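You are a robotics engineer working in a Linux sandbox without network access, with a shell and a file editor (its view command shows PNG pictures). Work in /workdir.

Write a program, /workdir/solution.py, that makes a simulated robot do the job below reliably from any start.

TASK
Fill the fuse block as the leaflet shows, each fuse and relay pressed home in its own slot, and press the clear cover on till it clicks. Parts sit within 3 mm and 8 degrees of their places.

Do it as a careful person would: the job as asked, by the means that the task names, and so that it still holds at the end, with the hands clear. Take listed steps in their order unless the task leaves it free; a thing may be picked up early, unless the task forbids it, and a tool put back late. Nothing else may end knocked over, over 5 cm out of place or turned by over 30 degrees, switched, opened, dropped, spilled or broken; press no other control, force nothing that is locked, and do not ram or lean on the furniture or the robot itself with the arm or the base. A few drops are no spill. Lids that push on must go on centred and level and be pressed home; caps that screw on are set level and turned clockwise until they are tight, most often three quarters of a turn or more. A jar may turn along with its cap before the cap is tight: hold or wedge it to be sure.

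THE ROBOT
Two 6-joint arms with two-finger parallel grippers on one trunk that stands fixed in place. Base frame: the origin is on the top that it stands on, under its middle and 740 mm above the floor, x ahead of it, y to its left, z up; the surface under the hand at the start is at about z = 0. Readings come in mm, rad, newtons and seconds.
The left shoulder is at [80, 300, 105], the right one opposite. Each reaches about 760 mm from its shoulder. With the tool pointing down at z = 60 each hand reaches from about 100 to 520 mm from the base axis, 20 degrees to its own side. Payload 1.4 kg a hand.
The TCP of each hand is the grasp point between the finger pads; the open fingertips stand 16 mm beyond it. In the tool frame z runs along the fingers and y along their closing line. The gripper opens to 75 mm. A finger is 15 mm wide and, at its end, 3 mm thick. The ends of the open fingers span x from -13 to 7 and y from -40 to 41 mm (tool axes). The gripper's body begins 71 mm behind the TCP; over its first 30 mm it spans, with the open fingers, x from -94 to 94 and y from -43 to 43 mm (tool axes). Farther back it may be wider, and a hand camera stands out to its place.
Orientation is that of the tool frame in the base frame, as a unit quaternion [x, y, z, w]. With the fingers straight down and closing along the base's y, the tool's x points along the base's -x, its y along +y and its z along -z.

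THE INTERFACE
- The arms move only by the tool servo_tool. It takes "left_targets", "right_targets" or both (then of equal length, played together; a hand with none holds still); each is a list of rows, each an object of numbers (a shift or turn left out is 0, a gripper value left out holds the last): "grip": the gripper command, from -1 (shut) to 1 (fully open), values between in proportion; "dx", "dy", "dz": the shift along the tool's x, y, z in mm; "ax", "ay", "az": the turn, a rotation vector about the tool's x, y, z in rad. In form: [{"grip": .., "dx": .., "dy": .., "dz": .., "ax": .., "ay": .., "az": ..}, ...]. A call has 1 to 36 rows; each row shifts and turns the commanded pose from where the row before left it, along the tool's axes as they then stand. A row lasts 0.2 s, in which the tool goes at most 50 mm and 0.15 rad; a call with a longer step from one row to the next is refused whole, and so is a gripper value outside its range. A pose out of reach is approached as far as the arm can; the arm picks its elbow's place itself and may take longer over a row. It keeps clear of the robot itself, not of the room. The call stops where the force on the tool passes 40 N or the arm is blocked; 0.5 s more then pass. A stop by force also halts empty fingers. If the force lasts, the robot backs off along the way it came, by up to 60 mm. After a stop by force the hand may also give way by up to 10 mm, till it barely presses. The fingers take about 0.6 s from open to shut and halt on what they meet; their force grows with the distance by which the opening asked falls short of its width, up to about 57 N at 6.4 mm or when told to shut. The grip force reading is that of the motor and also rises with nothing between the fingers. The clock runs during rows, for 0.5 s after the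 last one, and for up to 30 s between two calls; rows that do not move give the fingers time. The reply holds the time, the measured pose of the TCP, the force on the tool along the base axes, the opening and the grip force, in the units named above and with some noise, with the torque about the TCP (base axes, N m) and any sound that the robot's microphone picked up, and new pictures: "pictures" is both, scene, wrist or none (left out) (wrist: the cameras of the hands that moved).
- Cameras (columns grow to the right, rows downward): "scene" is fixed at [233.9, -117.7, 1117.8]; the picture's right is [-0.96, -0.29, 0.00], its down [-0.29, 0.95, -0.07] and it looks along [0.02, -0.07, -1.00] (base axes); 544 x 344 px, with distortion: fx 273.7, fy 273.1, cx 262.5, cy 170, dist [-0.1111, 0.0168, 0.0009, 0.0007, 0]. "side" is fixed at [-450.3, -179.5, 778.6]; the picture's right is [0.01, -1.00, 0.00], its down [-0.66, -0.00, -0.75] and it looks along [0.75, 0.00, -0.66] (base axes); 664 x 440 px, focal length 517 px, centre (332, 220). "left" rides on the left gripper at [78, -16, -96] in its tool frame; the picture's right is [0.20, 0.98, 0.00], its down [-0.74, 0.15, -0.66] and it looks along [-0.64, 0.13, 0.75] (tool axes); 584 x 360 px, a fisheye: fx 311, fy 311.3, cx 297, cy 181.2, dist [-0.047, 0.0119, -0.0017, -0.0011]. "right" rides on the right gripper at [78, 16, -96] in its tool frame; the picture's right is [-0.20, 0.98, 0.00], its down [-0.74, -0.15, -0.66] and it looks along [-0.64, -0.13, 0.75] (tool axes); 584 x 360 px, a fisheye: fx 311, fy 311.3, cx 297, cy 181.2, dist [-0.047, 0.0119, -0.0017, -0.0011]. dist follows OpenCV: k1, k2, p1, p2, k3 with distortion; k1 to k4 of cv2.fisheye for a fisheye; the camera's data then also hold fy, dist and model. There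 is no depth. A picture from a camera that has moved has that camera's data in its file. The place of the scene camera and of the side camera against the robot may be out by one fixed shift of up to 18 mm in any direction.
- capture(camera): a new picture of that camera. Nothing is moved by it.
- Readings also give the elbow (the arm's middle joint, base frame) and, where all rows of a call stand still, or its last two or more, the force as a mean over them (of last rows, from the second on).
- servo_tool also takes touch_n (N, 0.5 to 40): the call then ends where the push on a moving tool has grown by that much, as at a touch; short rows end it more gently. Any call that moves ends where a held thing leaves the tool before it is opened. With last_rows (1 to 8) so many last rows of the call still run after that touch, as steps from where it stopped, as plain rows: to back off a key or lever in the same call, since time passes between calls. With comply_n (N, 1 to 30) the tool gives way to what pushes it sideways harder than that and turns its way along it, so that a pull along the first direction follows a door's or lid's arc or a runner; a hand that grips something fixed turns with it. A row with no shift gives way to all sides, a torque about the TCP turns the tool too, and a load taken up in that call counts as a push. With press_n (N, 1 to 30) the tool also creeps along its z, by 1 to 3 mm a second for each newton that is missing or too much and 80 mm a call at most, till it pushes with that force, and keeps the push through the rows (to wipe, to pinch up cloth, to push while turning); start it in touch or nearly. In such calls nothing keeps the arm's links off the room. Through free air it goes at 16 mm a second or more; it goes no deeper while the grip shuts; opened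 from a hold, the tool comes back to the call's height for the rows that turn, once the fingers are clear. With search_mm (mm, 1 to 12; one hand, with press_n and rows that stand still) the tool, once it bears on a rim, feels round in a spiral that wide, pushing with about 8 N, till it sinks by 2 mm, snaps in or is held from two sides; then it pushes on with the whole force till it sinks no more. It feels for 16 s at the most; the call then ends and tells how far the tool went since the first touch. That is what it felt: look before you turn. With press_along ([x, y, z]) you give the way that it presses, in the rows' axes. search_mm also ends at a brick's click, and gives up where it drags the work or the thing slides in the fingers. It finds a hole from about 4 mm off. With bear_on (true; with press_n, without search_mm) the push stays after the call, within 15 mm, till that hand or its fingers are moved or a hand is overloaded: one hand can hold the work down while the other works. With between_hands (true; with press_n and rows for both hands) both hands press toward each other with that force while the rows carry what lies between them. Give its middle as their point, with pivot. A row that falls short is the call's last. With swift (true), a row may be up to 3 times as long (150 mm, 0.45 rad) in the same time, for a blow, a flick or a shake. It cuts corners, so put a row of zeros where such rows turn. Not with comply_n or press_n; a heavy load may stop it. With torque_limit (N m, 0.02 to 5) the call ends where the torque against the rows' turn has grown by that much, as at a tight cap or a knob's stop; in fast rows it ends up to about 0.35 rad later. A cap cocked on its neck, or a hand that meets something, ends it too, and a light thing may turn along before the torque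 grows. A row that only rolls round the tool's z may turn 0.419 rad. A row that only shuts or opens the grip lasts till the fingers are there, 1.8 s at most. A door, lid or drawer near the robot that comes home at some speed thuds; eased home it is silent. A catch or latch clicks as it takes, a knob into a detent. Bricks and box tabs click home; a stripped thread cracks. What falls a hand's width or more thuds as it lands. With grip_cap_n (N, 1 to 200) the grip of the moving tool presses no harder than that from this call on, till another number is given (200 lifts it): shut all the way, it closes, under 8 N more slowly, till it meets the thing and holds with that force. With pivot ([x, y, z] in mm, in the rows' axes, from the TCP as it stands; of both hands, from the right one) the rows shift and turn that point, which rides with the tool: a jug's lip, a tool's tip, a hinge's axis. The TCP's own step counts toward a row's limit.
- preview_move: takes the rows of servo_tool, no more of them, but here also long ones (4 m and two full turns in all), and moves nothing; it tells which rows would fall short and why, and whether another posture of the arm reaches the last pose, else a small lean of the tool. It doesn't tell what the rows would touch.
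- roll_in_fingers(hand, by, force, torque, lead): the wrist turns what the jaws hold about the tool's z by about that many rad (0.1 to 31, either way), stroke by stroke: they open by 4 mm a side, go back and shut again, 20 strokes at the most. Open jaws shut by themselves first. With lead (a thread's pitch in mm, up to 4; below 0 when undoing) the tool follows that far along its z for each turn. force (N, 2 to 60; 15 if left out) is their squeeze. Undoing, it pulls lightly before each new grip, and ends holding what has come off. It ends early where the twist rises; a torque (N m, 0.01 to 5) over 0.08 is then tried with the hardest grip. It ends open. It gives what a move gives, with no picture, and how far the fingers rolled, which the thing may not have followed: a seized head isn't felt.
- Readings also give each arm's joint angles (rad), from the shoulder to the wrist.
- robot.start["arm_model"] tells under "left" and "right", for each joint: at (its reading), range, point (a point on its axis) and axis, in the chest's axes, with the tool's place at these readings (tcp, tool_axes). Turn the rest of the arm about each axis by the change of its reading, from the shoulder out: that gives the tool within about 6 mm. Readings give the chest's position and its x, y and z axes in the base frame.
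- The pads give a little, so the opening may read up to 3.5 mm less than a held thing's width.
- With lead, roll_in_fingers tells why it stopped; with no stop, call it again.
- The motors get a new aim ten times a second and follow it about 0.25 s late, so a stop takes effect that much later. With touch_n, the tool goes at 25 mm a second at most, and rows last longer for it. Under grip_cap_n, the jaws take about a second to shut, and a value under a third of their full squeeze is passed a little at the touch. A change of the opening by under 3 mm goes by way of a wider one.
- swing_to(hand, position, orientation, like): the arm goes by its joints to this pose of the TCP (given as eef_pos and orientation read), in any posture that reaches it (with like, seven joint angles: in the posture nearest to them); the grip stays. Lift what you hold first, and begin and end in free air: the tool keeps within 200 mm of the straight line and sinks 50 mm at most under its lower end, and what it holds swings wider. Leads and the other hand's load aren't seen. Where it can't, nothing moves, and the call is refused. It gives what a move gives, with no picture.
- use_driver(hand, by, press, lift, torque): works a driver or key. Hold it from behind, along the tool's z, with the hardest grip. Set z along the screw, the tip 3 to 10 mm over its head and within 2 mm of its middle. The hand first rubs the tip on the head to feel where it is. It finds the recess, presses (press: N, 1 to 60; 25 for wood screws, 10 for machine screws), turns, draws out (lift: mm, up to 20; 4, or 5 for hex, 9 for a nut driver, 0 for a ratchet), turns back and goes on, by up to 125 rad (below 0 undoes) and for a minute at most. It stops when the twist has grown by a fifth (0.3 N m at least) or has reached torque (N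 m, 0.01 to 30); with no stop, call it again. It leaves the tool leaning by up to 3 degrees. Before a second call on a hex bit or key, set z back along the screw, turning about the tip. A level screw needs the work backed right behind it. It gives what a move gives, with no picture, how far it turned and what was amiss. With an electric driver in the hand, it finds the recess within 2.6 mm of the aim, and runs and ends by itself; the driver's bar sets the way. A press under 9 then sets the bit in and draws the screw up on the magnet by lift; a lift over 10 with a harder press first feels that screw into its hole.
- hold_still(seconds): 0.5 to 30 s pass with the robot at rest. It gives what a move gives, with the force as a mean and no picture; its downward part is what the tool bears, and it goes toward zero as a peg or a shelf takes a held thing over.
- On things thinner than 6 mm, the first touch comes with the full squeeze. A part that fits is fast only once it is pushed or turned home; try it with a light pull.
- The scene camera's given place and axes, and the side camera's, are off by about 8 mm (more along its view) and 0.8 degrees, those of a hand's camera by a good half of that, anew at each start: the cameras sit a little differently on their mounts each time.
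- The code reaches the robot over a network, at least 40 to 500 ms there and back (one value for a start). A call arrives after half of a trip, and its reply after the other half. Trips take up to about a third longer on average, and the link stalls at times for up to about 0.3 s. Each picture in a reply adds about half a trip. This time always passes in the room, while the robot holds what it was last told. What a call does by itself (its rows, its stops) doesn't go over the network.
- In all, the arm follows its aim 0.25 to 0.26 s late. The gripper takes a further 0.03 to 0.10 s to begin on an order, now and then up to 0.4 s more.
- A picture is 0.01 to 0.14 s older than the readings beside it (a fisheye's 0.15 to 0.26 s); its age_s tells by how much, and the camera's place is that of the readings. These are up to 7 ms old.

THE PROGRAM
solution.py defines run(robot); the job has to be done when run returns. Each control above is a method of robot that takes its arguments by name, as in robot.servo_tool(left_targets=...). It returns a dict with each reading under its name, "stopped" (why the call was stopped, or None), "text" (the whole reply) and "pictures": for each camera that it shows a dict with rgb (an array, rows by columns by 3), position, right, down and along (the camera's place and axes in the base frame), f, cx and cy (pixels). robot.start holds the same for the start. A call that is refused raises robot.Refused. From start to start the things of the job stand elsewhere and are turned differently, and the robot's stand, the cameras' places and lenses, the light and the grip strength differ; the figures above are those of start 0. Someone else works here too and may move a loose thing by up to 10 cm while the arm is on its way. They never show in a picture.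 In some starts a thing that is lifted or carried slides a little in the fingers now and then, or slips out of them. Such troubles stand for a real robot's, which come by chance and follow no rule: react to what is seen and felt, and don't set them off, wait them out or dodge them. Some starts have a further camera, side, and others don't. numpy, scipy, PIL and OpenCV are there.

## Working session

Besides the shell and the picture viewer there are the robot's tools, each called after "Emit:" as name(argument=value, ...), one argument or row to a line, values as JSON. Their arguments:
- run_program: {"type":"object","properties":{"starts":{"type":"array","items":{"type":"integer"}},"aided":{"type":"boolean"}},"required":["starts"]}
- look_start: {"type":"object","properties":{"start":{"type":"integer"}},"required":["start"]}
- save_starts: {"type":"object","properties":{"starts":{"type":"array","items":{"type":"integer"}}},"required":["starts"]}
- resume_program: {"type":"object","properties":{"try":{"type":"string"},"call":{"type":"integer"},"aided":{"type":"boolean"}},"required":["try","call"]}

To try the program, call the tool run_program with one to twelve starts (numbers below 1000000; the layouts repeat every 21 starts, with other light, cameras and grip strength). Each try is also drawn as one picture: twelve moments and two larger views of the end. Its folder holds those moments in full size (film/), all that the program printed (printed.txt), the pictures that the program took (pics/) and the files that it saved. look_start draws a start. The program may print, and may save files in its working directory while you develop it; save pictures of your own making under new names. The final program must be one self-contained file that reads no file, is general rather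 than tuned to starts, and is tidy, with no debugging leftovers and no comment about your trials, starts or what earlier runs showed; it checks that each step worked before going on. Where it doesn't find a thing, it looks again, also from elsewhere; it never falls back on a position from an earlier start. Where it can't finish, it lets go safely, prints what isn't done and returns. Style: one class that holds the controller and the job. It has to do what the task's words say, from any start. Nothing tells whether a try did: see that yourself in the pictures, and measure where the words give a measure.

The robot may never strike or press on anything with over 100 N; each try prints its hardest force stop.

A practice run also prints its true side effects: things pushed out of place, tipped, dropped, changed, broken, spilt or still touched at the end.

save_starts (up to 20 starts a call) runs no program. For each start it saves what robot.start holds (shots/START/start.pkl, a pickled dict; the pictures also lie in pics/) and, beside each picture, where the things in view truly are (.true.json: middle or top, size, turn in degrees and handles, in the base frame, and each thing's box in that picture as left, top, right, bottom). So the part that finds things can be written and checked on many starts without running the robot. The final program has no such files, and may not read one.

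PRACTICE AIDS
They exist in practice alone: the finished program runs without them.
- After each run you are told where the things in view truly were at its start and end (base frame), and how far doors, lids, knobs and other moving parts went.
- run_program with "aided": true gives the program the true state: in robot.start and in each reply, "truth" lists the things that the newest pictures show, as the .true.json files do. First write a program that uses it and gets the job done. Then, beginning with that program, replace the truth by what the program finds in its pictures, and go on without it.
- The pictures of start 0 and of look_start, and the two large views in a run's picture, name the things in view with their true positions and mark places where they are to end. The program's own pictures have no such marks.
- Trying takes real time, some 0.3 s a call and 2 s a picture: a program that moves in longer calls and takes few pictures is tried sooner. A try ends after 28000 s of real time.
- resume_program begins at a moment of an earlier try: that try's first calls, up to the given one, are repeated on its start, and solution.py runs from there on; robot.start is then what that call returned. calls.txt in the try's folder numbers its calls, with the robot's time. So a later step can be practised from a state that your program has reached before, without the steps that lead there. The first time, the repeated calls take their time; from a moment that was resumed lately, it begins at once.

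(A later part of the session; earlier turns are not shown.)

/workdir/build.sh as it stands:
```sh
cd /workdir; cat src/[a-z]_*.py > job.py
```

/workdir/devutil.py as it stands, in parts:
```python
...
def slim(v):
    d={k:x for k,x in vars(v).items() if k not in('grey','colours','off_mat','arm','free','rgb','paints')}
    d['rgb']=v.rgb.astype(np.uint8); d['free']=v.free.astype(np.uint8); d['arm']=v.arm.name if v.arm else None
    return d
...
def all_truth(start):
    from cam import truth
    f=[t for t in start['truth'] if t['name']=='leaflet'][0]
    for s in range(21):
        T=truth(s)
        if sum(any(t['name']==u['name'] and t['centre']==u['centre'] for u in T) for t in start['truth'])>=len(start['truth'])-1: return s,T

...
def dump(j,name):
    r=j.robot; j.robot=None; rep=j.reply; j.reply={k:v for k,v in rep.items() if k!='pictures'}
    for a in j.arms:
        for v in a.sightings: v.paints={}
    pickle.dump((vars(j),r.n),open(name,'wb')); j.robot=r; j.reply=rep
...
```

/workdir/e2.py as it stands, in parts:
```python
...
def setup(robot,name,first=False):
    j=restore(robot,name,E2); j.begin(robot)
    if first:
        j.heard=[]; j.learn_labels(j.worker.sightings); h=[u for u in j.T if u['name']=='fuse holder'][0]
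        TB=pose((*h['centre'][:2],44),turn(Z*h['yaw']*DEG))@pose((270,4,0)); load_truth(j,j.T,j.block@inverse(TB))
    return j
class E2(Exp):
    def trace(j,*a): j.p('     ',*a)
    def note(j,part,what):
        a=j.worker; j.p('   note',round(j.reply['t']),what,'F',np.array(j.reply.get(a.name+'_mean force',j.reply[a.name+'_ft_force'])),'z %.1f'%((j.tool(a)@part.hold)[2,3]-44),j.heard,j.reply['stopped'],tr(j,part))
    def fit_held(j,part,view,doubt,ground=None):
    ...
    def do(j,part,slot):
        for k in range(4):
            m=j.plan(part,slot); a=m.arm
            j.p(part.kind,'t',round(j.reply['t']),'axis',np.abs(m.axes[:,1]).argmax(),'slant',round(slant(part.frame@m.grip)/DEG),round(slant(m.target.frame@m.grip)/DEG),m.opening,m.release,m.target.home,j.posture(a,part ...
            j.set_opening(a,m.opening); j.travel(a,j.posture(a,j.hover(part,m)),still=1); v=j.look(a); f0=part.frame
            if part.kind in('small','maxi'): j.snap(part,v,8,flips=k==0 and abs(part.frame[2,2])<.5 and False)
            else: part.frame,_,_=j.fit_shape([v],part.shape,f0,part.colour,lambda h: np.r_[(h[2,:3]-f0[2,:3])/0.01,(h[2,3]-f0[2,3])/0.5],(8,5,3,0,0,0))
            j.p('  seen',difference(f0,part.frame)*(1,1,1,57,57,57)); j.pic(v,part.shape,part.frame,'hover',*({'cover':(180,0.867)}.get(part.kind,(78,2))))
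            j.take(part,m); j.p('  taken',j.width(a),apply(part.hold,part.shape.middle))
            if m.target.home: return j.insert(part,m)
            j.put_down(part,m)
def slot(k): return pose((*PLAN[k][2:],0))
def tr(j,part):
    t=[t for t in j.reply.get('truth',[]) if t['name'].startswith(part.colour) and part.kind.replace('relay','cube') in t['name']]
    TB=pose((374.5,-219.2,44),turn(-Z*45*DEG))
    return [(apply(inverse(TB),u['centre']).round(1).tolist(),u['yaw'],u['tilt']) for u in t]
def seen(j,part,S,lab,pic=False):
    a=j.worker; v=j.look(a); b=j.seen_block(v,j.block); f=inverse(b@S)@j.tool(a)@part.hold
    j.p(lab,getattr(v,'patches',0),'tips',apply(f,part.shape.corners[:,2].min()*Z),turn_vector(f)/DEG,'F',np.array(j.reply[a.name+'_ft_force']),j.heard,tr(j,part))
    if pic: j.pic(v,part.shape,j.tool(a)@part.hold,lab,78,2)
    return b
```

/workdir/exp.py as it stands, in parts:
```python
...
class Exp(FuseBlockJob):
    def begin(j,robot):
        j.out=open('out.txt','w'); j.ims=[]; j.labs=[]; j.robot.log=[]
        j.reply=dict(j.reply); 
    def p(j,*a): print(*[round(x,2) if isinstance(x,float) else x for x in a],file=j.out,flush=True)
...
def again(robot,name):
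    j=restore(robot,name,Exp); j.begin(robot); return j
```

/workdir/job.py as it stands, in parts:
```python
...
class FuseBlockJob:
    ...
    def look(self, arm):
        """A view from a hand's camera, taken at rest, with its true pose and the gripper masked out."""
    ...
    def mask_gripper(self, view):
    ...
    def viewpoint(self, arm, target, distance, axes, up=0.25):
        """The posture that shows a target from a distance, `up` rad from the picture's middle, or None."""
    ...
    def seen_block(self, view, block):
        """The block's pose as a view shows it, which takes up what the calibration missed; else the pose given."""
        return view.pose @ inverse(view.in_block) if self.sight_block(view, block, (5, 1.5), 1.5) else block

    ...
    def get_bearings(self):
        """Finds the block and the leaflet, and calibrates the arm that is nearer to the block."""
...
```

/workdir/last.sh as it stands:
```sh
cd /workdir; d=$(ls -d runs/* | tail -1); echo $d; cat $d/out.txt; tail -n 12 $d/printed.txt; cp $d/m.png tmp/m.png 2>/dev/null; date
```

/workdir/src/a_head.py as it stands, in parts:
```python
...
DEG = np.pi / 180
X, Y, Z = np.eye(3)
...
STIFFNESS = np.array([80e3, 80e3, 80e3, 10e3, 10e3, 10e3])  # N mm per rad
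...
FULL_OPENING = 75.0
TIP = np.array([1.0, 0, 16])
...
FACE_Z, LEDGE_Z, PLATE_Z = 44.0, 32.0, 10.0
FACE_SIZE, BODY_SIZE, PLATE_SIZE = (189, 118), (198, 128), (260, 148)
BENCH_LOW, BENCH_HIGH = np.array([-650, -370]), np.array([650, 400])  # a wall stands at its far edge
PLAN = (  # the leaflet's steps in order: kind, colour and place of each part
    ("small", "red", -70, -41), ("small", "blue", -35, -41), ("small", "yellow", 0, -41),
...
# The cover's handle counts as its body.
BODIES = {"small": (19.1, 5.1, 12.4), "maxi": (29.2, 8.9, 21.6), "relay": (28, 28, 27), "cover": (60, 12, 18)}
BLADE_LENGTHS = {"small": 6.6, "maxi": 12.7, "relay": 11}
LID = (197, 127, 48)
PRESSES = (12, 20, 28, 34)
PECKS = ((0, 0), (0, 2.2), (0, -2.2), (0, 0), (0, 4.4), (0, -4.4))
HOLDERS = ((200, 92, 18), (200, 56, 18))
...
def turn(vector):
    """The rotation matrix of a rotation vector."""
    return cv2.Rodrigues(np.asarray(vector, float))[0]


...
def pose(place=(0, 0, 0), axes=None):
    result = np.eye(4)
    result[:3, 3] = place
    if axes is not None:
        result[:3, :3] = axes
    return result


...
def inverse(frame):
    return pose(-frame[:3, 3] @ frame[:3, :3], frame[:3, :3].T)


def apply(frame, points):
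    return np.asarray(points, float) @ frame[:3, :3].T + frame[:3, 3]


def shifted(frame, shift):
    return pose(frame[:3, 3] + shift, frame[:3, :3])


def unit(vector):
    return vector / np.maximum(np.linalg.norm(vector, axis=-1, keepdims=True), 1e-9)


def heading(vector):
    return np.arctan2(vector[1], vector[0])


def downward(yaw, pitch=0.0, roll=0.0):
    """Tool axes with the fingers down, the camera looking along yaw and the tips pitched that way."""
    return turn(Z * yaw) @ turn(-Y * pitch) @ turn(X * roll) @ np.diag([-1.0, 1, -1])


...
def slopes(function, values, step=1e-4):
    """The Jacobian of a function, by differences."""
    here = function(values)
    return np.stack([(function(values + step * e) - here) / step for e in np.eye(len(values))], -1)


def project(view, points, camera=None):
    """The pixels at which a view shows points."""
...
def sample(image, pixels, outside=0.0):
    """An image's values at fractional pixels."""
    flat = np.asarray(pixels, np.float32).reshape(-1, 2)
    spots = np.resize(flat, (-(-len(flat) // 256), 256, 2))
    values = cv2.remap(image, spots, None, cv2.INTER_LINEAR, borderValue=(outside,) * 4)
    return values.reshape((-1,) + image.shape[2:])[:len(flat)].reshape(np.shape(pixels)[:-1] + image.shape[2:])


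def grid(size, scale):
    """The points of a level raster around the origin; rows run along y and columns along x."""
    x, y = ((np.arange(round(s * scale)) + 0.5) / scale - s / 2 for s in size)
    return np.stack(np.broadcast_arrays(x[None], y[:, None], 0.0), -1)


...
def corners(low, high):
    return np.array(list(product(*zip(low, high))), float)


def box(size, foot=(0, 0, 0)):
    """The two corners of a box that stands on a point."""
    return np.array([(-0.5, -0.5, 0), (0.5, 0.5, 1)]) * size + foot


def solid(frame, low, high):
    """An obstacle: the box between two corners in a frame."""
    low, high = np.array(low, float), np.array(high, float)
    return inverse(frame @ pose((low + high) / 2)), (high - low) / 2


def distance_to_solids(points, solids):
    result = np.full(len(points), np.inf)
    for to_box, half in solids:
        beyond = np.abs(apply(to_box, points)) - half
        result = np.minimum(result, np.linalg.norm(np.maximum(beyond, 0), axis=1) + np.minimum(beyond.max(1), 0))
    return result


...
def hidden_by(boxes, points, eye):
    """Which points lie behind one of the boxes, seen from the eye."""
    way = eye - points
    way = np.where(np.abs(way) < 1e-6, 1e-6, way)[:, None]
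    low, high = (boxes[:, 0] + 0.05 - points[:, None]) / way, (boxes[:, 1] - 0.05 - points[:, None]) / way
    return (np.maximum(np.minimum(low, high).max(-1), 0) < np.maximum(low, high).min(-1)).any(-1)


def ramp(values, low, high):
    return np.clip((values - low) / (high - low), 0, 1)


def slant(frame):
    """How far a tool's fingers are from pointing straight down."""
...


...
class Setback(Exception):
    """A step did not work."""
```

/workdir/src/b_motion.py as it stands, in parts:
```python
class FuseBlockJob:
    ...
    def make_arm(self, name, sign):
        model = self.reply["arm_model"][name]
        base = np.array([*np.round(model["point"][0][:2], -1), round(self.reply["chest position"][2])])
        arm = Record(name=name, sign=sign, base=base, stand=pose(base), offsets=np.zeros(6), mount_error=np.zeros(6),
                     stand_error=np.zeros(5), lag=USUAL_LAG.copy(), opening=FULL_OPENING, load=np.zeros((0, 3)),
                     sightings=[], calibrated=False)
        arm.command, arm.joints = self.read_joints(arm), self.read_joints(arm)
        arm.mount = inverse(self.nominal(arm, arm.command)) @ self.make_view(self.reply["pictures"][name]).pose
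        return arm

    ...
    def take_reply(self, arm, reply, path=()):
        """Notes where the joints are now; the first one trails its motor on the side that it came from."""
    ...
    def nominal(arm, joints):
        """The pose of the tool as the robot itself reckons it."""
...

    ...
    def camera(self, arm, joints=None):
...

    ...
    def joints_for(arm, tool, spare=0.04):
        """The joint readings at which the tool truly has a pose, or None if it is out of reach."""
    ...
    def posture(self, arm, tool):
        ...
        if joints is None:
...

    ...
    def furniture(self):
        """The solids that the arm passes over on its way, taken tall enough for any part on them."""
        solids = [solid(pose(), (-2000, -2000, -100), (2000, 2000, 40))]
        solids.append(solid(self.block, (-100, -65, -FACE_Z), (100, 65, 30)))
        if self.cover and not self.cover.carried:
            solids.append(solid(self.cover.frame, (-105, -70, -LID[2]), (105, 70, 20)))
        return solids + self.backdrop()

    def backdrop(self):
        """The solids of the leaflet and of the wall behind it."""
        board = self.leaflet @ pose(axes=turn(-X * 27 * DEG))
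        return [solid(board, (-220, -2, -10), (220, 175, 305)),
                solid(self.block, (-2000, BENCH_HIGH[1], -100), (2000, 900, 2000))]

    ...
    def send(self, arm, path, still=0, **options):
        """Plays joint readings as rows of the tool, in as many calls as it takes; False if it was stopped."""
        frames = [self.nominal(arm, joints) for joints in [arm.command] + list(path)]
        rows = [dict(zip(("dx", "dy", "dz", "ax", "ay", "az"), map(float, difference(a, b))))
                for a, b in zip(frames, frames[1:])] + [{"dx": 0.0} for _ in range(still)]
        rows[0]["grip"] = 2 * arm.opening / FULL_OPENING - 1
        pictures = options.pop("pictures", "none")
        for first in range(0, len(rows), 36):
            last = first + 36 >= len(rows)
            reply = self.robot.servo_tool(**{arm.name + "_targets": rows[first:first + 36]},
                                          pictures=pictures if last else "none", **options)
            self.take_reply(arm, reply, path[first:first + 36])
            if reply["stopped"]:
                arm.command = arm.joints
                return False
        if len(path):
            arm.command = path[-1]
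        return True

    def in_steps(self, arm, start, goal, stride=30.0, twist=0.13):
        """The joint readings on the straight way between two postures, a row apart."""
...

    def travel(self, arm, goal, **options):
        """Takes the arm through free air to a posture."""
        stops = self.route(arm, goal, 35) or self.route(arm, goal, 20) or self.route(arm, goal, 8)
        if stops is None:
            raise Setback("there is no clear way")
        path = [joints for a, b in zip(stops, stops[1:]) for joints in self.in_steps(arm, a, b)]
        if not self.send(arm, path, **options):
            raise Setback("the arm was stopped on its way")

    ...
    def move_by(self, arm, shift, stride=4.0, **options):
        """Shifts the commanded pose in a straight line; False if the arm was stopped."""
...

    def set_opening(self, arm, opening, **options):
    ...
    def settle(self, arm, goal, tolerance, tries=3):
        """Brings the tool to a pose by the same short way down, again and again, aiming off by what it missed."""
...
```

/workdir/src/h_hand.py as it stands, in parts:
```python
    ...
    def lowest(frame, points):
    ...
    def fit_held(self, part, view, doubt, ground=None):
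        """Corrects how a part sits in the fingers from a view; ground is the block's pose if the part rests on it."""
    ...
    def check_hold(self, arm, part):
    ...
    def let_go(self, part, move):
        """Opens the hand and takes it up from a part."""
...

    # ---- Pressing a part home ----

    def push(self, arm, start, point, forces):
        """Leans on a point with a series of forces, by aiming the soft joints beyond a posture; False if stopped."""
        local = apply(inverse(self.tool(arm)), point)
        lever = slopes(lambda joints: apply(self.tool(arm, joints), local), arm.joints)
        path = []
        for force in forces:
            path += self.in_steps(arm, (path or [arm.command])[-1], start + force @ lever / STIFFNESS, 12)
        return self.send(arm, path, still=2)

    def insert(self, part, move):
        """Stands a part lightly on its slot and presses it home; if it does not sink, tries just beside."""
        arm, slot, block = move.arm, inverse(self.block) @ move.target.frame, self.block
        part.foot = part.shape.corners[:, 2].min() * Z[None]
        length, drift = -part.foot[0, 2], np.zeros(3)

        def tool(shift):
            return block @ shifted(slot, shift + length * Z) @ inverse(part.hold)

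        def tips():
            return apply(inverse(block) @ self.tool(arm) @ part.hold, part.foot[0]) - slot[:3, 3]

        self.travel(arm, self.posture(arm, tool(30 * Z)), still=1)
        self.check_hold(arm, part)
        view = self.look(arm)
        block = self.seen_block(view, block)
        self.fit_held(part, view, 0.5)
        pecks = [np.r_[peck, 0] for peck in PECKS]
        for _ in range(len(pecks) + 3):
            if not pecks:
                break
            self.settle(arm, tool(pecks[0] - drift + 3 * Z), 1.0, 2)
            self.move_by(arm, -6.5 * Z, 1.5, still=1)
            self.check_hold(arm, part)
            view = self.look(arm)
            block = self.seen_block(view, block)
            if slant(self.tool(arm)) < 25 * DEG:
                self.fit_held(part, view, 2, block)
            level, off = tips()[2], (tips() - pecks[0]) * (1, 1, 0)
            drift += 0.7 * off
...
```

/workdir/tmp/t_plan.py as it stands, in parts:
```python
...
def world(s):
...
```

```bash
cd /workdir; python3 - <<'EOF'
s=open('/workdir/src/h_hand.py').read()
s=s[:s.index("    # ---- Pressing a part home ----")]+'''    # ---- Pressing a part home ----

    def push(self, arm, start, point, forces):
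        """Leans on a point with a series of forces, by aiming the soft joints beyond a posture.

        Gives False, and does nothing, if that is more than the joints can give in this posture.
        """
        local = apply(inverse(self.tool(arm)), point)
        lever = slopes(lambda joints: apply(self.tool(arm, joints), local), arm.joints)
        strains, path = np.array(forces) @ lever / STIFFNESS, []
        if np.abs(strains).max() > 13 * DEG or np.linalg.norm(strains @ lever.T, axis=1).max() > 108:
            return False
        for strain in strains:
            path += self.in_steps(arm, (path or [arm.command])[-1], start + strain, 12)
        self.send(arm, path, still=2)
        return True

    def press(self, arm, start, point, forces):
        """Presses down harder and harder until a catch is heard, and eases off again."""
        self.heard.clear()
        for force in forces:
            if CATCHES & set(self.heard) or not self.push(arm, start, point, [-force * Z]):
                break
            self.trace('press', force, self.heard, self.reply['stopped'], np.array(self.reply[arm.name + '_ft_force']))
        self.push(arm, start, point, [-3 * Z])
        return bool(CATCHES & set(self.heard))

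    def insert(self, part, move):
        """Stands a part lightly on its slot and presses it in; if it does not sink, tries just beside."""
        arm, slot, block = move.arm, inverse(self.block) @ move.target.frame, self.block
        length, drift = BLADE_LENGTHS[part.kind], np.zeros(3)
        part.foot = part.shape.corners[:, 2].min() * Z[None]

        def tool(shift):
            return block @ shifted(slot, shift + length * Z) @ inverse(part.hold)

        def offset():
            return apply(inverse(block) @ self.tool(arm) @ part.hold, part.foot[0]) - apply(slot, part.foot[0] + length * Z)

        self.travel(arm, self.posture(arm, tool(30 * Z)), still=1)
        self.check_hold(arm, part)
        view = self.look(arm)
        block = self.seen_block(view, block)
        self.fit_held(part, view, 0.5)
        pecks = [np.r_[peck, 0] for peck in PECKS]
        for _ in range(len(pecks) + 3):
            self.settle(arm, tool(pecks[0] - drift + 3 * Z), 1.0, 2)
            self.move_by(arm, -6.5 * Z, 1.5, still=1)
            self.check_hold(arm, part)
            view = self.look(arm)
            block = self.seen_block(view, block)
            if slant(self.tool(arm)) < 25 * DEG:
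                self.fit_held(part, view, 2, block)
            level, off = offset()[2], (offset() - pecks[0]) * (1, 1, 0)
            drift += 0.7 * off
            self.note(part, np.r_[pecks[0][:2], off[:2], level, getattr(view, 'patches', 0)])
            if np.abs(off).max() < 2.5:
                point = apply(self.tool(arm) @ part.hold, part.foot[0])
                start = self.posture(arm, shifted(self.tool(arm, arm.command), -block[:3, :3] @ off))
                self.push(arm, start, point, [1.5 * side * way - 2 * Z for way in block[:3, 1::-1].T for side in (1, -1)] + [-2 * Z])
                part.home = self.press(arm, start, point, PRESSES[:1])
                if not part.home:
                    view = self.look(arm)
                    block = self.seen_block(view, block)
                    self.note(part, np.r_[offset(), getattr(view, 'patches', 0)])
                if part.home or offset()[2] < min(level - 1.5, -2) or offset()[2] < -4:
                    part.home = part.home or self.press(arm, start, point, PRESSES[1:])
                    part.frame = shifted(move.target.frame, (not part.home) * length / 2 * Z)
                    return self.let_go(part, move)
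                pecks.pop(0)
            self.move_by(arm, (length + 5) * Z)
            if not pecks:
                break
        raise Setback("it does not go into its slot")

    def press_from_above(self, part, home):
        """Presses a part that stands in its slot home with the fingertips."""
        arm, top = self.worker, apply(part.frame, part.shape.size[2] * Z)
        yaws = heading(self.block[:, 0]) + np.arange(4) * np.pi / 2
        tools = [pose(top, downward(yaw, pitch)) @ pose(-TIP) for pitch in np.arange(0, 40, 10) * DEG for yaw in yaws]
        tools = [tool for tool in tools if all(self.joints_for(arm, shifted(tool, up * Z), 0.1) is not None for up in (-10, 40))]
        if not tools:
            raise Setback("it is out of reach")
        tool = min(tools, key=lambda tool: 4 * slant(tool) + abs(self.posture(arm, tool)[5]))
        self.set_opening(arm, 0)
        self.travel(arm, self.posture(arm, shifted(tool, 30 * Z)))
        self.settle(arm, shifted(tool, 5 * Z), 1.5, 2)
        self.move_by(arm, -9 * Z, 2.5)
        part.home = self.press(arm, arm.command, top, PRESSES)
        if part.home:
            part.frame = home
        self.move_by(arm, 40 * Z, 10)

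'''
open('/workdir/src/h_hand.py','w').write(s)
s=open('/workdir/src/a_head.py').read()
s=s.replace('"relay": 11}\n','"relay": 11, "cover": 12}\n').replace("PRESSES = (12, 20, 28, 34)\n","PRESSES = (12, 20, 28, 36)\nCATCHES = {\"snap\", \"click\"}\n")
s=s.replace("sightings=[], calibrated=False)","sightings=[], calibrated=False, adrift=False)")
open('/workdir/src/a_head.py','w').write(s)
s=open('/workdir/src/b_motion.py').read()
s=s.replace("""                arm.command = arm.joints
                return False""","""                arm.command, arm.adrift = arm.joints, True
                return False""")
s=s.replace('''        """Takes the arm through free air to a posture."""
''','''        """Takes the arm through free air to a posture."""
        if arm.adrift:
            self.restate_command(arm)
''')
s=s.replace('''    def travel(self''','''    def restate_command(self, arm):
        """Sets the commanded pose anew, since a stop leaves it unknown by some millimetres."""
        tool = self.nominal(arm, arm.command)
        try:
            self.take_reply(arm, self.robot.swing_to(
                hand=arm.name, position=tool[:3, 3].tolist(), orientation=Rotation.from_matrix(tool[:3, :3]).as_quat().tolist(),
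                like=[float(angle) for angle in self.reply[arm.name + "_joint angles"]]))
            arm.adrift = False
        except self.robot.Refused:
            pass

    def travel(self''')
open('/workdir/src/b_motion.py','w').write(s)
s=open('/workdir/e2.py').read()
s=s.replace("if m.target.home: return j.insert(part,m)","""if m.target.home:
                j.insert(part,m)
                if not part.home: j.press_from_above(part,m.target.frame)
                j.p('  HOME',part.home,round(j.reply['t'])); return""")
s=s.replace("j.reply['stopped'],tr(j,part))","j.reply['stopped'],[t for t in tr(j,part) if abs(t[0][0])<100 and abs(t[0][1])<70])")
s=s.replace("    if first:\n","    for a in j.arms: a.adrift=getattr(a,'adrift',True)\n    if first:\n")
s=s.replace("part.kind.replace('relay','cube') in t['name']]","part.kind.replace('relay','cube') in t['name'] or part.kind=='cover' and 'cover' in t['name']]")
open('/workdir/e2.py','w').write(s)
EOF
sh build.sh
```

```text
(no output)
```

Emit:
resume_program(
  try="023_start10",
  call=81,
  aided=true,
)

```text
start 10: the program ran to its end; ended at 428 s after 130 calls; force stops 0; side effects: none; picture: runs/028_start10/film.png
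truly, at the start (base frame, mm): red small fuse middle [175.0, 104.0, 10.0], turned -43.0 degrees; blue small fuse middle [375.0, -5.0, 10.0], turned -67.0 degrees; yellow small fuse middle [156.0, -106.0, 10.0], turned -125.0 degrees; blue small fuse middle [93.0, -99.0, 10.0], turned -39.0 degrees; red small fuse middle [283.0, 1.0, 10.0], turned 143.0 degrees; green maxi fuse middle [387.0, -65.0, 5.0], turned -149.0 degrees; orange maxi fuse middle [264.0, -371.0, 5.0], turned -163.0 degrees; green maxi fuse middle [111.0, -51.0, 5.0], turned 40.0 degrees; white cube relay middle [281.0, -301.0, 19.0], turned 118.0 degrees; grey cube relay middle [574.0, -218.0, 19.0], turned -126.0 degrees; grey cube relay middle [417.0, -430.0, 19.0], turned -123.0 degrees; clear fuse cover middle [645.0, -380.0, 33.0], turned 131.0 degrees; relay holder middle [534.0, -442.0, 9.0], turned -45.0 degrees; leaflet middle [564.0, -21.0, 133.0], turned -45.0 degrees; fuse holder middle [180.0, -32.0, 9.0], turned -45.0 degrees
truly, at the end (base frame, mm): red small fuse middle [175.0, 104.0, 10.0], turned -43.0 degrees; blue small fuse middle [375.0, -5.0, 10.0], turned -67.0 degrees; yellow small fuse middle [346.0, -248.0, 47.0], turned 135.0 degrees; blue small fuse middle [93.0, -99.0, 10.0], turned -39.0 degrees; red small fuse middle [283.0, 1.0, 10.0], turned 143.0 degrees; green maxi fuse middle [327.0, -185.0, 49.0], turned 135.0 degrees; orange maxi fuse middle [367.0, -226.0, 48.0], turned 135.0 degrees; green maxi fuse middle [111.0, -51.0, 5.0], turned 40.0 degrees; white cube relay middle [359.0, -153.0, 52.0], turned -45.0 degrees; grey cube relay middle [399.0, -194.0, 52.0], turned -45.0 degrees; grey cube relay middle [417.0, -430.0, 19.0], turned -123.0 degrees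; clear fuse cover middle [375.0, -219.0, 66.0], turned 135.0 degrees; leaflet middle [564.0, -21.0, 133.0], turned -45.0 degrees; fuse holder middle [180.0, -32.0, 9.0], turned -45.0 degrees; relay holder middle [534.0, -442.0, 9.0], turned -45.0 degrees; pin holder middle [-336.0, 647.0, 10.0], turned -45.0 degrees
```

```bash
cd /workdir; sh last.sh | cut -c1-170
```

```text
runs/028_start10
maxi t 183 axis 0 slant 0 0 43.2 43.2 False [ 42.26  36.83  80.88  64.99   0.95 -80.3 ] [ 24.27  22.96  92.18  67.72   1.1  -83.29]
  seen [ 1.46 -0.13  0.14  0.44  0.34 -0.16]
      miss [-0.2  -1.45  2.04]
      miss [0.47 0.71 1.27]
  taken 28.0 [ 0.53  0.   11.5 ]
maxi t 210 axis 0 slant 35 55 43.2 43.2 True [ 37.8   35.59  85.95  75.85  33.35 -65.63] [  9.5  -24.69 153.29   4.85 -27.3  -23.75]
  seen [ 1.54 -0.03  0.46  0.05 -0.03 -0.03]
      miss [0.77 0.09 1.87]
   held True 12 moved [0.04 0.22 0.1 ] [ 0.02 -0.22  0.05] [0.78 0.94] w 27.8
  taken 27.8 [-1.81  0.22 14.62]
   held False 22 moved [-0.2  -0.32  0.42] [-0.07 -0.79  0.04] [0.87 0.81] w 27.8
      miss [-0.29 -1.34  0.06]
      miss [0.12 0.16 0.74]
   note 236 [ 0.    0.    0.69  1.07 -2.31 19.  ] F [-0.82 -0.66  2.05] z 10.7 [] None [([-57.8, -9.4, 15.0], 135.0, 1)]
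      press 12 [] None [6.2 2.6 6.4]
   note 244 [-0.07  0.88 -6.4  16.  ] F [-1.6   1.35  0.48] z 6.2 [] None [([-57.8, -9.4, 11.0], 135.0, 1)]
      miss [ 1.29  0.75 -0.48]
      miss [ 1.8  -0.36  0.46]
      press 12 [] None [ 1.3  0.  12.4]
      press 20 ['snap'] None [ 0.1 -0.2 18.3]
  HOME True 264
MARK s5.pkl 126
relay t 266 axis 1 slant 0 0 42.0 42.0 True [ -7.74   1.35 125.54  56.17   1.42  52.7 ] [  33.29   14.84  101.87   66.18    1.02 -103.26]
  seen [-1.48  1.59 -0.62  0.01  0.42 -0.19]
      miss [ 1.35 -2.24  0.66]
      miss [-0.21  1.01  0.06]
  taken 27.0 [-0.45  0.    7.56]
   held False 10 moved [-0.85 -0.12 -0.55] [-0.59 -0.23  0.04] [0.92 0.25] w 27.0
      miss [-2.34  1.84 -1.1 ]
      miss [ 0.09 -1.26  0.54]
   held True 8 moved [ 1.24  0.49 -2.39] [ 0.57 -0.71  0.25] [0.64 0.45] w 27.0
   note 299 [ 0.    0.    2.56 -0.58 -0.09  8.  ] F [0.71 1.03 2.06] z 10.6 ['snap'] None [([-54.9, 34.4, 19.0], -45.0, 0)]
      miss [-0.48 -0.57 -0.05]
   held True 7 moved [ 1.02  0.51 -1.94] [ 0.46 -0.66  0.3 ] [0.5  0.53] w 27.0
   note 305 [ 0.    0.   -0.02 -0.41 -0.06  7.  ] F [0.62 0.29 1.85] z 10.7 ['snap'] None [([-58.5, 35.1, 17.0], -45.0, 1)]
      press 12 [] None [-0.5 -0.3 11.4]
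   note 312 [ 0.03 -0.43 -3.81  7.  ] F [-0.22 -0.15  2.24] z 6.7 [] None [([-58.5, 35.1, 13.0], -45.0, 1)]
      press 20 [] None [ 0.9  0.7 18.4]
      press 28 ['snap'] None [-0.8 -0.7 21.4]
  HOME True 321
MARK s8.pkl 155
relay t 323 axis 0 slant 30 30 42.0 42.0 True [13.42 50.17 55.27 56.46 23.62 43.79] [ 13.54   7.06 113.29  36.15 -14.02 -29.43]
  seen [ 0.31  0.35 -0.89 -0.26 -0.13  0.12]
      miss [ 1.4  -0.59  2.65]
      miss [-1.09 -0.29 -4.75]
      miss [-0.54 -0.41 -0.78]
  taken 26.9 [1.43 0.   8.72]
   held False 5 moved [-1.25 -0.05 -0.58] [-0.12  1.77  0.2 ] [0.84 0.81] w 26.9
      miss [-2.01 -1.36 -1.34]
      miss [-0.5  -1.1   0.35]
   note 356 [ 0.    0.    0.01  0.75 -1.67 11.  ] F [ 0.59 -0.06  1.38] z 8.7 ['snap'] None [([0.2, 34.4, 18.0], -45.0, 3)]
      press 12 [] None [ 0.8  0.1 10.3]
   note 364 [ 0.01  0.78 -5.54 12.  ] F [-1.56 -0.43  0.41] z 4.6 [] None [([0.2, 34.4, 14.0], -45.0, 3)]
      press 20 [] None [ 2.5  1.  16.8]
      miss [0.26 0.67 1.58]
      press 12 [] None [-2.1 -0.7 11.8]
      press 20 [] None [ 1.6  1.  20.7]
      press 28 ['snap'] None [-0.6  0.6 23.5]
  HOME True 387
MARK s9.pkl 189
cover t 388 axis 1 slant 50 50 26.0 26.0 True [ 0.63 52.91 50.62 41.08 37.14 35.51] [ 32.36   3.35 114.26  50.58  49.62  69.28]
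  seen [-0.31 -0.21  0.2  -0.32 -0.29  0.45]
      miss [ 0.54  1.72 -2.6 ]
      miss [ 0.12 -0.19 -0.45]
  taken 13.4 [ 5.38  0.   11.71]
   held False 10 moved [1.26 0.08 0.6 ] [-0.6  -0.34  0.04] [0.79 0.2 ] w 13.4
      miss [-2.55  1.53 -0.72]
      miss [-1.59  0.38 -1.15]
   note 417 [ 0.    0.   -0.6   1.09 -3.15 13.  ] F [0.56 1.18 0.34] z 44.8 ['snap'] None [([0.2, 0.5, 30.0], 135.0, 1)]
      press 12 ['snap'] None [1.9 1.8 8.6]
  HOME True 426
MARK s11.pkl 210
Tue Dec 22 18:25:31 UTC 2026
```

View /workdir/tmp/m.png

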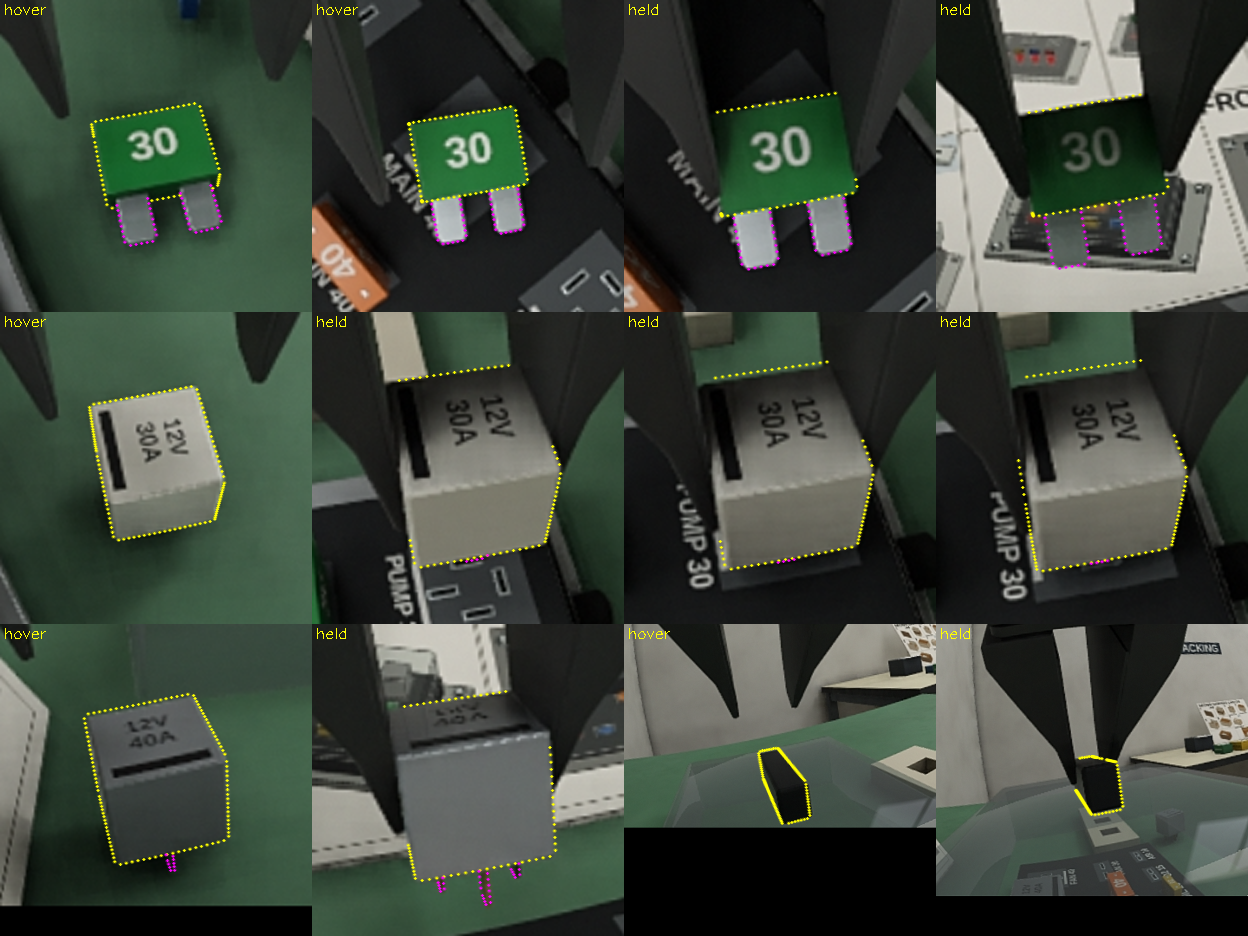

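```bash
cd /workdir
cat tmp/t_plan.py | head -40; python3 - <<'EOF'
import sys; sys.path[:0]=['/workdir','/workdir/tmp']
from devutil import *
from cam import truth
import matplotlib; 
EOF
```

```text
import sys; sys.path[:0]=['/workdir']
from devutil import *
from cam import truth
def world(s):
    st=pickle.load(open(f'shots/{s}/start.pkl','rb')); j=FuseBlockJob(Record(start=st)); T=truth(s); R=pickle.load(open('tmp/bl.pkl','rb'))
    h=[t for t in T if t['name']=='fuse holder'][0]; j.block=pose((*h['centre'][:2],44),turn(Z*h['yaw']*DEG))@pose((270,4,0))
    if s in(4,5): j.block=R[s][0]
    L=[t for t in T if t['name']=='leaflet'][0]; j.leaflet=pose((*L['centre'][:2],0),turn(Z*L['yaw']*DEG))@pose((0,-96.5,0))
    j.worker,j.helper=sorted(j.arms,key=lambda arm: np.linalg.norm(j.block[:3,3]-arm.base))
    j.helper.command=np.array([-j.helper.sign*1.95,-0.4,1.7,1.3,0,0]); j.worker.command=np.array([-j.worker.sign*1.95,-0.4,1.7,1.3,0,0])
    load_truth(j,T,np.eye(4)); return j
if __name__=='__main__':
  for s in map(int,sys.argv[1:]):
    j=world(s); o=[]; t0=time.time()
    for kind,colour,x,y in PLAN+(('cover','black',0,0),):
        c=[p for p in j.parts+[j.cover] if p and p.kind==kind and p.colour==colour and not p.home]
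        if not c: o.append('--'); continue
        p=c[0]; slot=pose((x,y,36*(kind=='cover'))); txt=kind[0]+colour[0]+':'
        for k in range(5):
            t1=time.time()
            try: m=j.plan(p,slot)
            except Setback: txt+='FAIL'; break
            txt+='%s%s%d/%d%s'%('H' if m.arm is j.helper else '','xyz'[np.abs(m.axes[:,1]).argmax()],round(slant(p.frame@m.grip)/DEG),round(slant(m.target.frame@m.grip)/DEG),'' if m.target.home else ('F,' if m.target.frame[2,3]>40 else 'T,'))
            if time.time()-t1>5: txt+='(%ds)'%(time.time()-t1)
            p.frame=m.target.frame
            if m.target.home: break
        p.home=True; p.frame=j.block@slot; o.append(txt)
    print(s,' '.join(o),round(time.time()-t0),flush=True)Traceback (most recent call last):
  File "<stdin>", line 4, in <module>
ModuleNotFoundError: No module named 'matplotlib'
```

```bash
cd /workdir; cat > tmp/t_map.py <<'EOF'
import sys; sys.path[:0]=['/workdir','/workdir/tmp']
from t_plan import *
im=np.full((800,1300,3),255,np.uint8); P=lambda p:(int(650+p[0]),int(400-p[1]))
C={'red':(0,0,255),'blue':(255,0,0),'yellow':(0,200,200),'green':(0,160,0),'orange':(0,128,255),'white':(190,190,190),'grey':(90,90,90),'black':(0,0,0)}
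for s in range(21):
    j=world(s); I=inverse(j.block)
    for p in j.parts+[j.cover]:
        if p is None: continue
        c=apply(I@p.frame,p.shape.middle)
        if p.kind=='cover': cv2.polylines(im,[np.array([P(q) for q in apply(I@p.frame,[(-98,-63,0),(98,-63,0),(98,63,0),(-98,63,0)])])],True,(200,160,200)); cv2.putText(im,str(s),P(c),0,0.4,(200,0,200))
        else: cv2.circle(im,P(c),{'small':3,'maxi':5,'relay':7}[p.kind],C[p.colour],-1 if p.frame[2,2]>.9 else 1)
    for h in j.holders:
        cv2.polylines(im,[np.array([P(q) for q in apply(I@h.frame,h.shape.corners[[0,2,6,4]])])],True,(120,200,220))
    cv2.drawMarker(im,P(apply(I,j.worker.base)),(255,0,255),cv2.MARKER_CROSS,12); cv2.drawMarker(im,P(apply(I,(0,0,0))),(0,0,0),cv2.MARKER_TILTED_CROSS,10)
    cv2.line(im,P(apply(I@j.leaflet,(-210,0,0))),P(apply(I@j.leaflet,(210,0,0))),(160,160,160))
cv2.rectangle(im,P((-130,74)),P((130,-74)),(0,0,0),2)
for x in range(-600,601,100): cv2.putText(im,str(x),(650+x-15,790),0,0.4,(0,0,0))
for y in range(-300,301,100): cv2.putText(im,str(y),(5,400-y),0,0.4,(0,0,0))
cv2.imwrite('tmp/m.png',im)
EOF
python3 tmp/t_map.py
```

```text
(no output)
```

View /workdir/tmp/m.png

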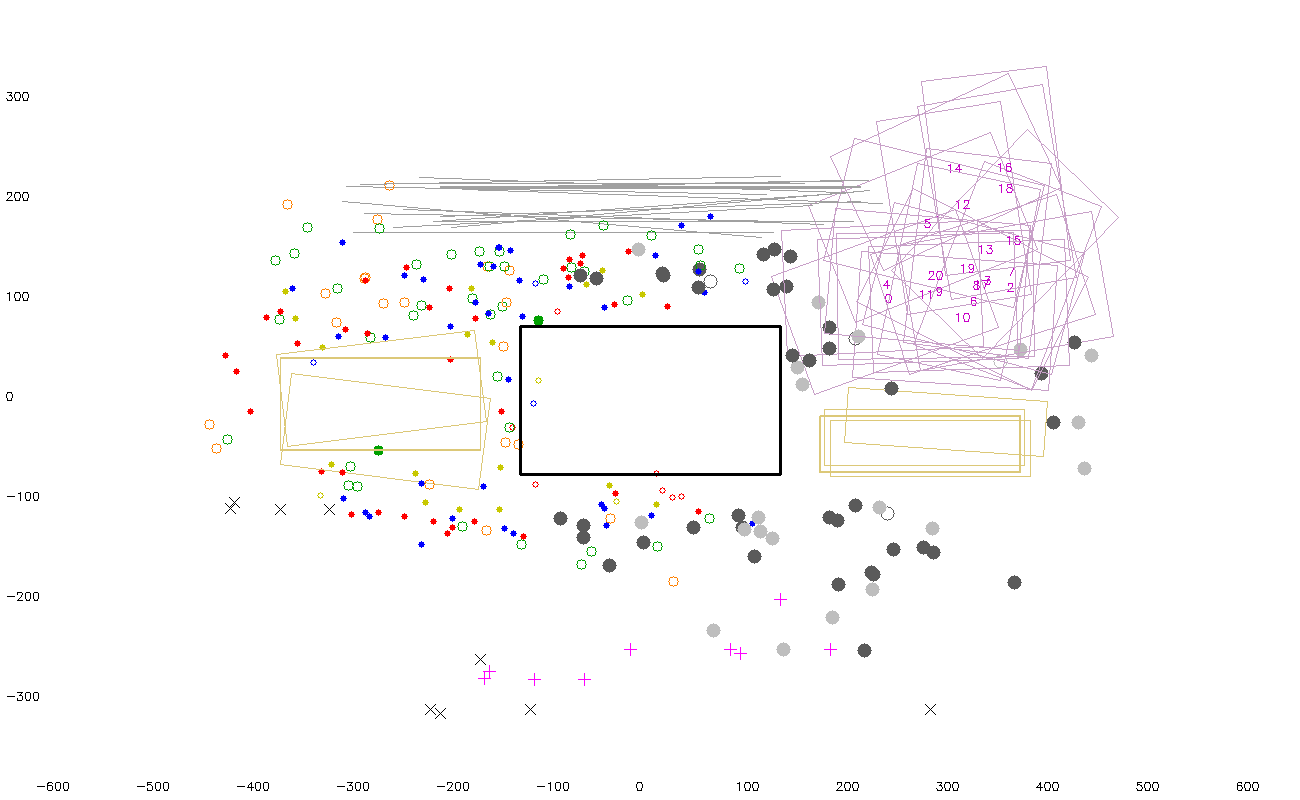

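```bash
cd /workdir; cat > src/f_find.py <<'EOF'
    # ---- Looking for the things on the table ----

    def screens(self):
        """The frames and boxes that hide what lies behind them."""
        posts = [box((80, 80, 1200))] + [box((80, 80, 160), arm.base * (1, 1, 0)) for arm in self.arms]
        return [(self.block, [box((*BODY_SIZE, FACE_Z - 1), -FACE_Z * Z)]), (pose(), posts),
                (self.leaflet @ pose(axes=turn(-X * LEAN)), [box((LEAFLET_SIZE[0], 4, LEAFLET_SIZE[1]), 2 * Y)])]

    def shows(self, view, points):
        """How well a view shows points, from 0 where they are hidden or far to 1."""
        sight = view.pose[:3, 3] - points
        distance = np.linalg.norm(sight, axis=1)
        worth = sample(view.free, project(view, points)) * ramp(distance, 750, 280) * ramp(sight[:, 2] / distance, 0.25, 0.7)
        for frame, boxes in self.screens():
            chosen, local = np.flatnonzero(worth), inverse(frame)
            worth[chosen] *= ~hidden_by(np.array(boxes), apply(local, points[chosen]), apply(local, view.pose[:3, 3]))
        return worth

    def look_at(self, arm, targets, distances, merit):
        """Takes the view with the most merit among those that the arm can take of the targets, or None."""
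        options, trial = [], Record(**vars(arm.sightings[0]))
        self.set_opening(arm, FULL_OPENING)
        for attempt in range(1500):
            target = targets[self.random.integers(len(targets))]
            yaw = heading(target - arm.base) + self.random.uniform(-2.0, 2.0)
            axes = downward(yaw, self.random.uniform(-0.7, 0.7), self.random.uniform(-0.6, 0.6))
            joints = self.viewpoint(arm, target, self.random.uniform(*distances) + attempt / 10, axes, self.random.uniform(0.1, 0.35))
            if joints is not None:
                trial.pose = self.camera(arm, joints)
                options.append((merit(trial) / (1 + 0.15 * np.abs(joints - arm.command).max()), joints))
            if len(options) == 60:
                break
        for worth, joints in sorted(options, key=lambda option: -option[0])[:3]:
            try:
                if worth > 0:
                    self.travel(arm, joints, still=1)
                    return self.look(arm)
            except Setback:
                continue
        return None

    def scan(self, views, points, most):
        """Adds views until the points have been shown well twice, as far as they can be."""
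        lack = np.maximum(1.4 - sum(self.shows(view, points) for view in views), 0) * np.ones(len(points))
        for _ in range(most):
            if lack.sum() < 0.03 * len(points):
                break
            view = self.look_at(self.worker, points[lack > 0], (250, 450),
                                lambda trial: np.minimum(self.shows(trial, points), lack).sum() - 0.015 * len(points))
            if view is None:
                break
            views.append(view)
            lack = np.maximum(lack - self.shows(view, points), 0)
            self.trace('scan', lack.sum() / len(points))

    def table_points(self):
        """Points over the part of the table where loose things can lie."""
        points = apply(self.block, grid(SEARCH_SIZE, 1 / 35).reshape(-1, 3)) * (1, 1, 0) + 12 * Z
        behind = apply(inverse(self.leaflet), points)
        points = points[(np.abs(behind[:, 0]) > LEAFLET_SIZE[0] / 2) | (behind[:, 1] < 0)]
        solids = [solid(frame, *each) for frame, boxes in self.screens() for each in boxes]
        return points[(distance_to_solids(points, solids) > 5) & (points[:, 0] > -30)]

EOF
python3 - <<'EOF'
s=open('/workdir/src/a_head.py').read()
s=s.replace("PLAN = (  #","SEARCH_SIZE, LEAFLET_SIZE, LEAN = (1000, 540), (420, 297), 27 * DEG\nPLAN = (  #")
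s=s.replace('"cover": (60, 12, 18)','"cover": (60, 14, 18)')
open('/workdir/src/a_head.py','w').write(s)
s=open('/workdir/src/b_motion.py').read()
s=s.replace("solids = [solid(pose(), (-2000, -2000, -100), (2000, 2000, 40))]","solids = [solid(pose(), (-2000, -2000, -100), (2000, 2000, 40 if self.cover else 60))]")
s=s.replace("turn(-X * 27 * DEG)","turn(-X * LEAN)")
open('/workdir/src/b_motion.py','w').write(s)
s=open('/workdir/src/h_hand.py').read()
s=s.replace("if slant(self.tool(arm)) < 25 * DEG:","if slant(self.tool(arm)) < 25 * DEG and part.kind in (\"small\", \"maxi\"):")
open('/workdir/src/h_hand.py','w').write(s)
EOF
sh build.sh
cat > solution.py <<'EOF'
import sys; sys.path.insert(0,'/workdir')
from e2 import *
import traceback
def run(robot):
    t0=time.time(); j=E2(Spy(robot)); j.begin(robot); s,T=all_truth(robot.start); j.p('layout',s,time.strftime('%H:%M:%S'))
    j.get_bearings(); a=j.worker; j.p('calibrated',round(j.reply['t']),round(time.time()-t0),round(time.process_time()))
    views=list(a.sightings)
    for v in views: v.pose=j.camera(a,v.joints); j.mask_gripper(v)
    j.scan(views,j.table_points(),8); j.p('scanned',len(views),round(j.reply['t']),round(time.time()-t0),round(time.process_time()))
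    from t_plan import world
    w=world(s); M=j.block@inverse(w.block); close=[]
    for k,p in enumerate(w.parts+[w.cover]):
        if p is None: continue
        c=apply(M@p.frame,p.shape.middle); seen=[]
        odd=np.abs(p.frame[2,:3]).max()<0.98 or j.lowest(p.frame,p.shape.corners)>3 or p.kind=='relay' and p.frame[2,2]<.9 or p.frame[2,2]<-.5
        for n in range(1+odd):
            def merit(t):
                way=unit(t.pose[:3,3]-c)
                return j.shows(t,c+np.array([(0,0,0),(0,0,-5.)])).min()*way[2]**0.5*150/np.linalg.norm(t.pose[:3,3]-c)*min([1]+[np.linalg.norm(way-u) for u in seen])
            v=j.look_at(a,[c],(230,300) if p.kind=='cover' else (140,190),merit)
            if v is None: j.p('no view',k); break
            seen.append(unit(v.pose[:3,3]-c)); close.append((k,slim(v)))
    arms=[copy.copy(x) for x in j.arms]
    for x in arms: x.sightings=[]
    pickle.dump(dict(layout=s,arms=arms,block=j.block,leaflet=j.leaflet,worker=a.name,views=[slim(v) for v in views],close=close,face=j.face,patches=j.face_patches,scene=robot.start['pictures']['scene']),open('log.pkl','wb'))
    j.p('done',len(close),round(j.reply['t']),j.robot.n,round(time.time()-t0),round(time.process_time()),time.strftime('%H:%M:%S'))
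EOF
```

```text
(no output)
```

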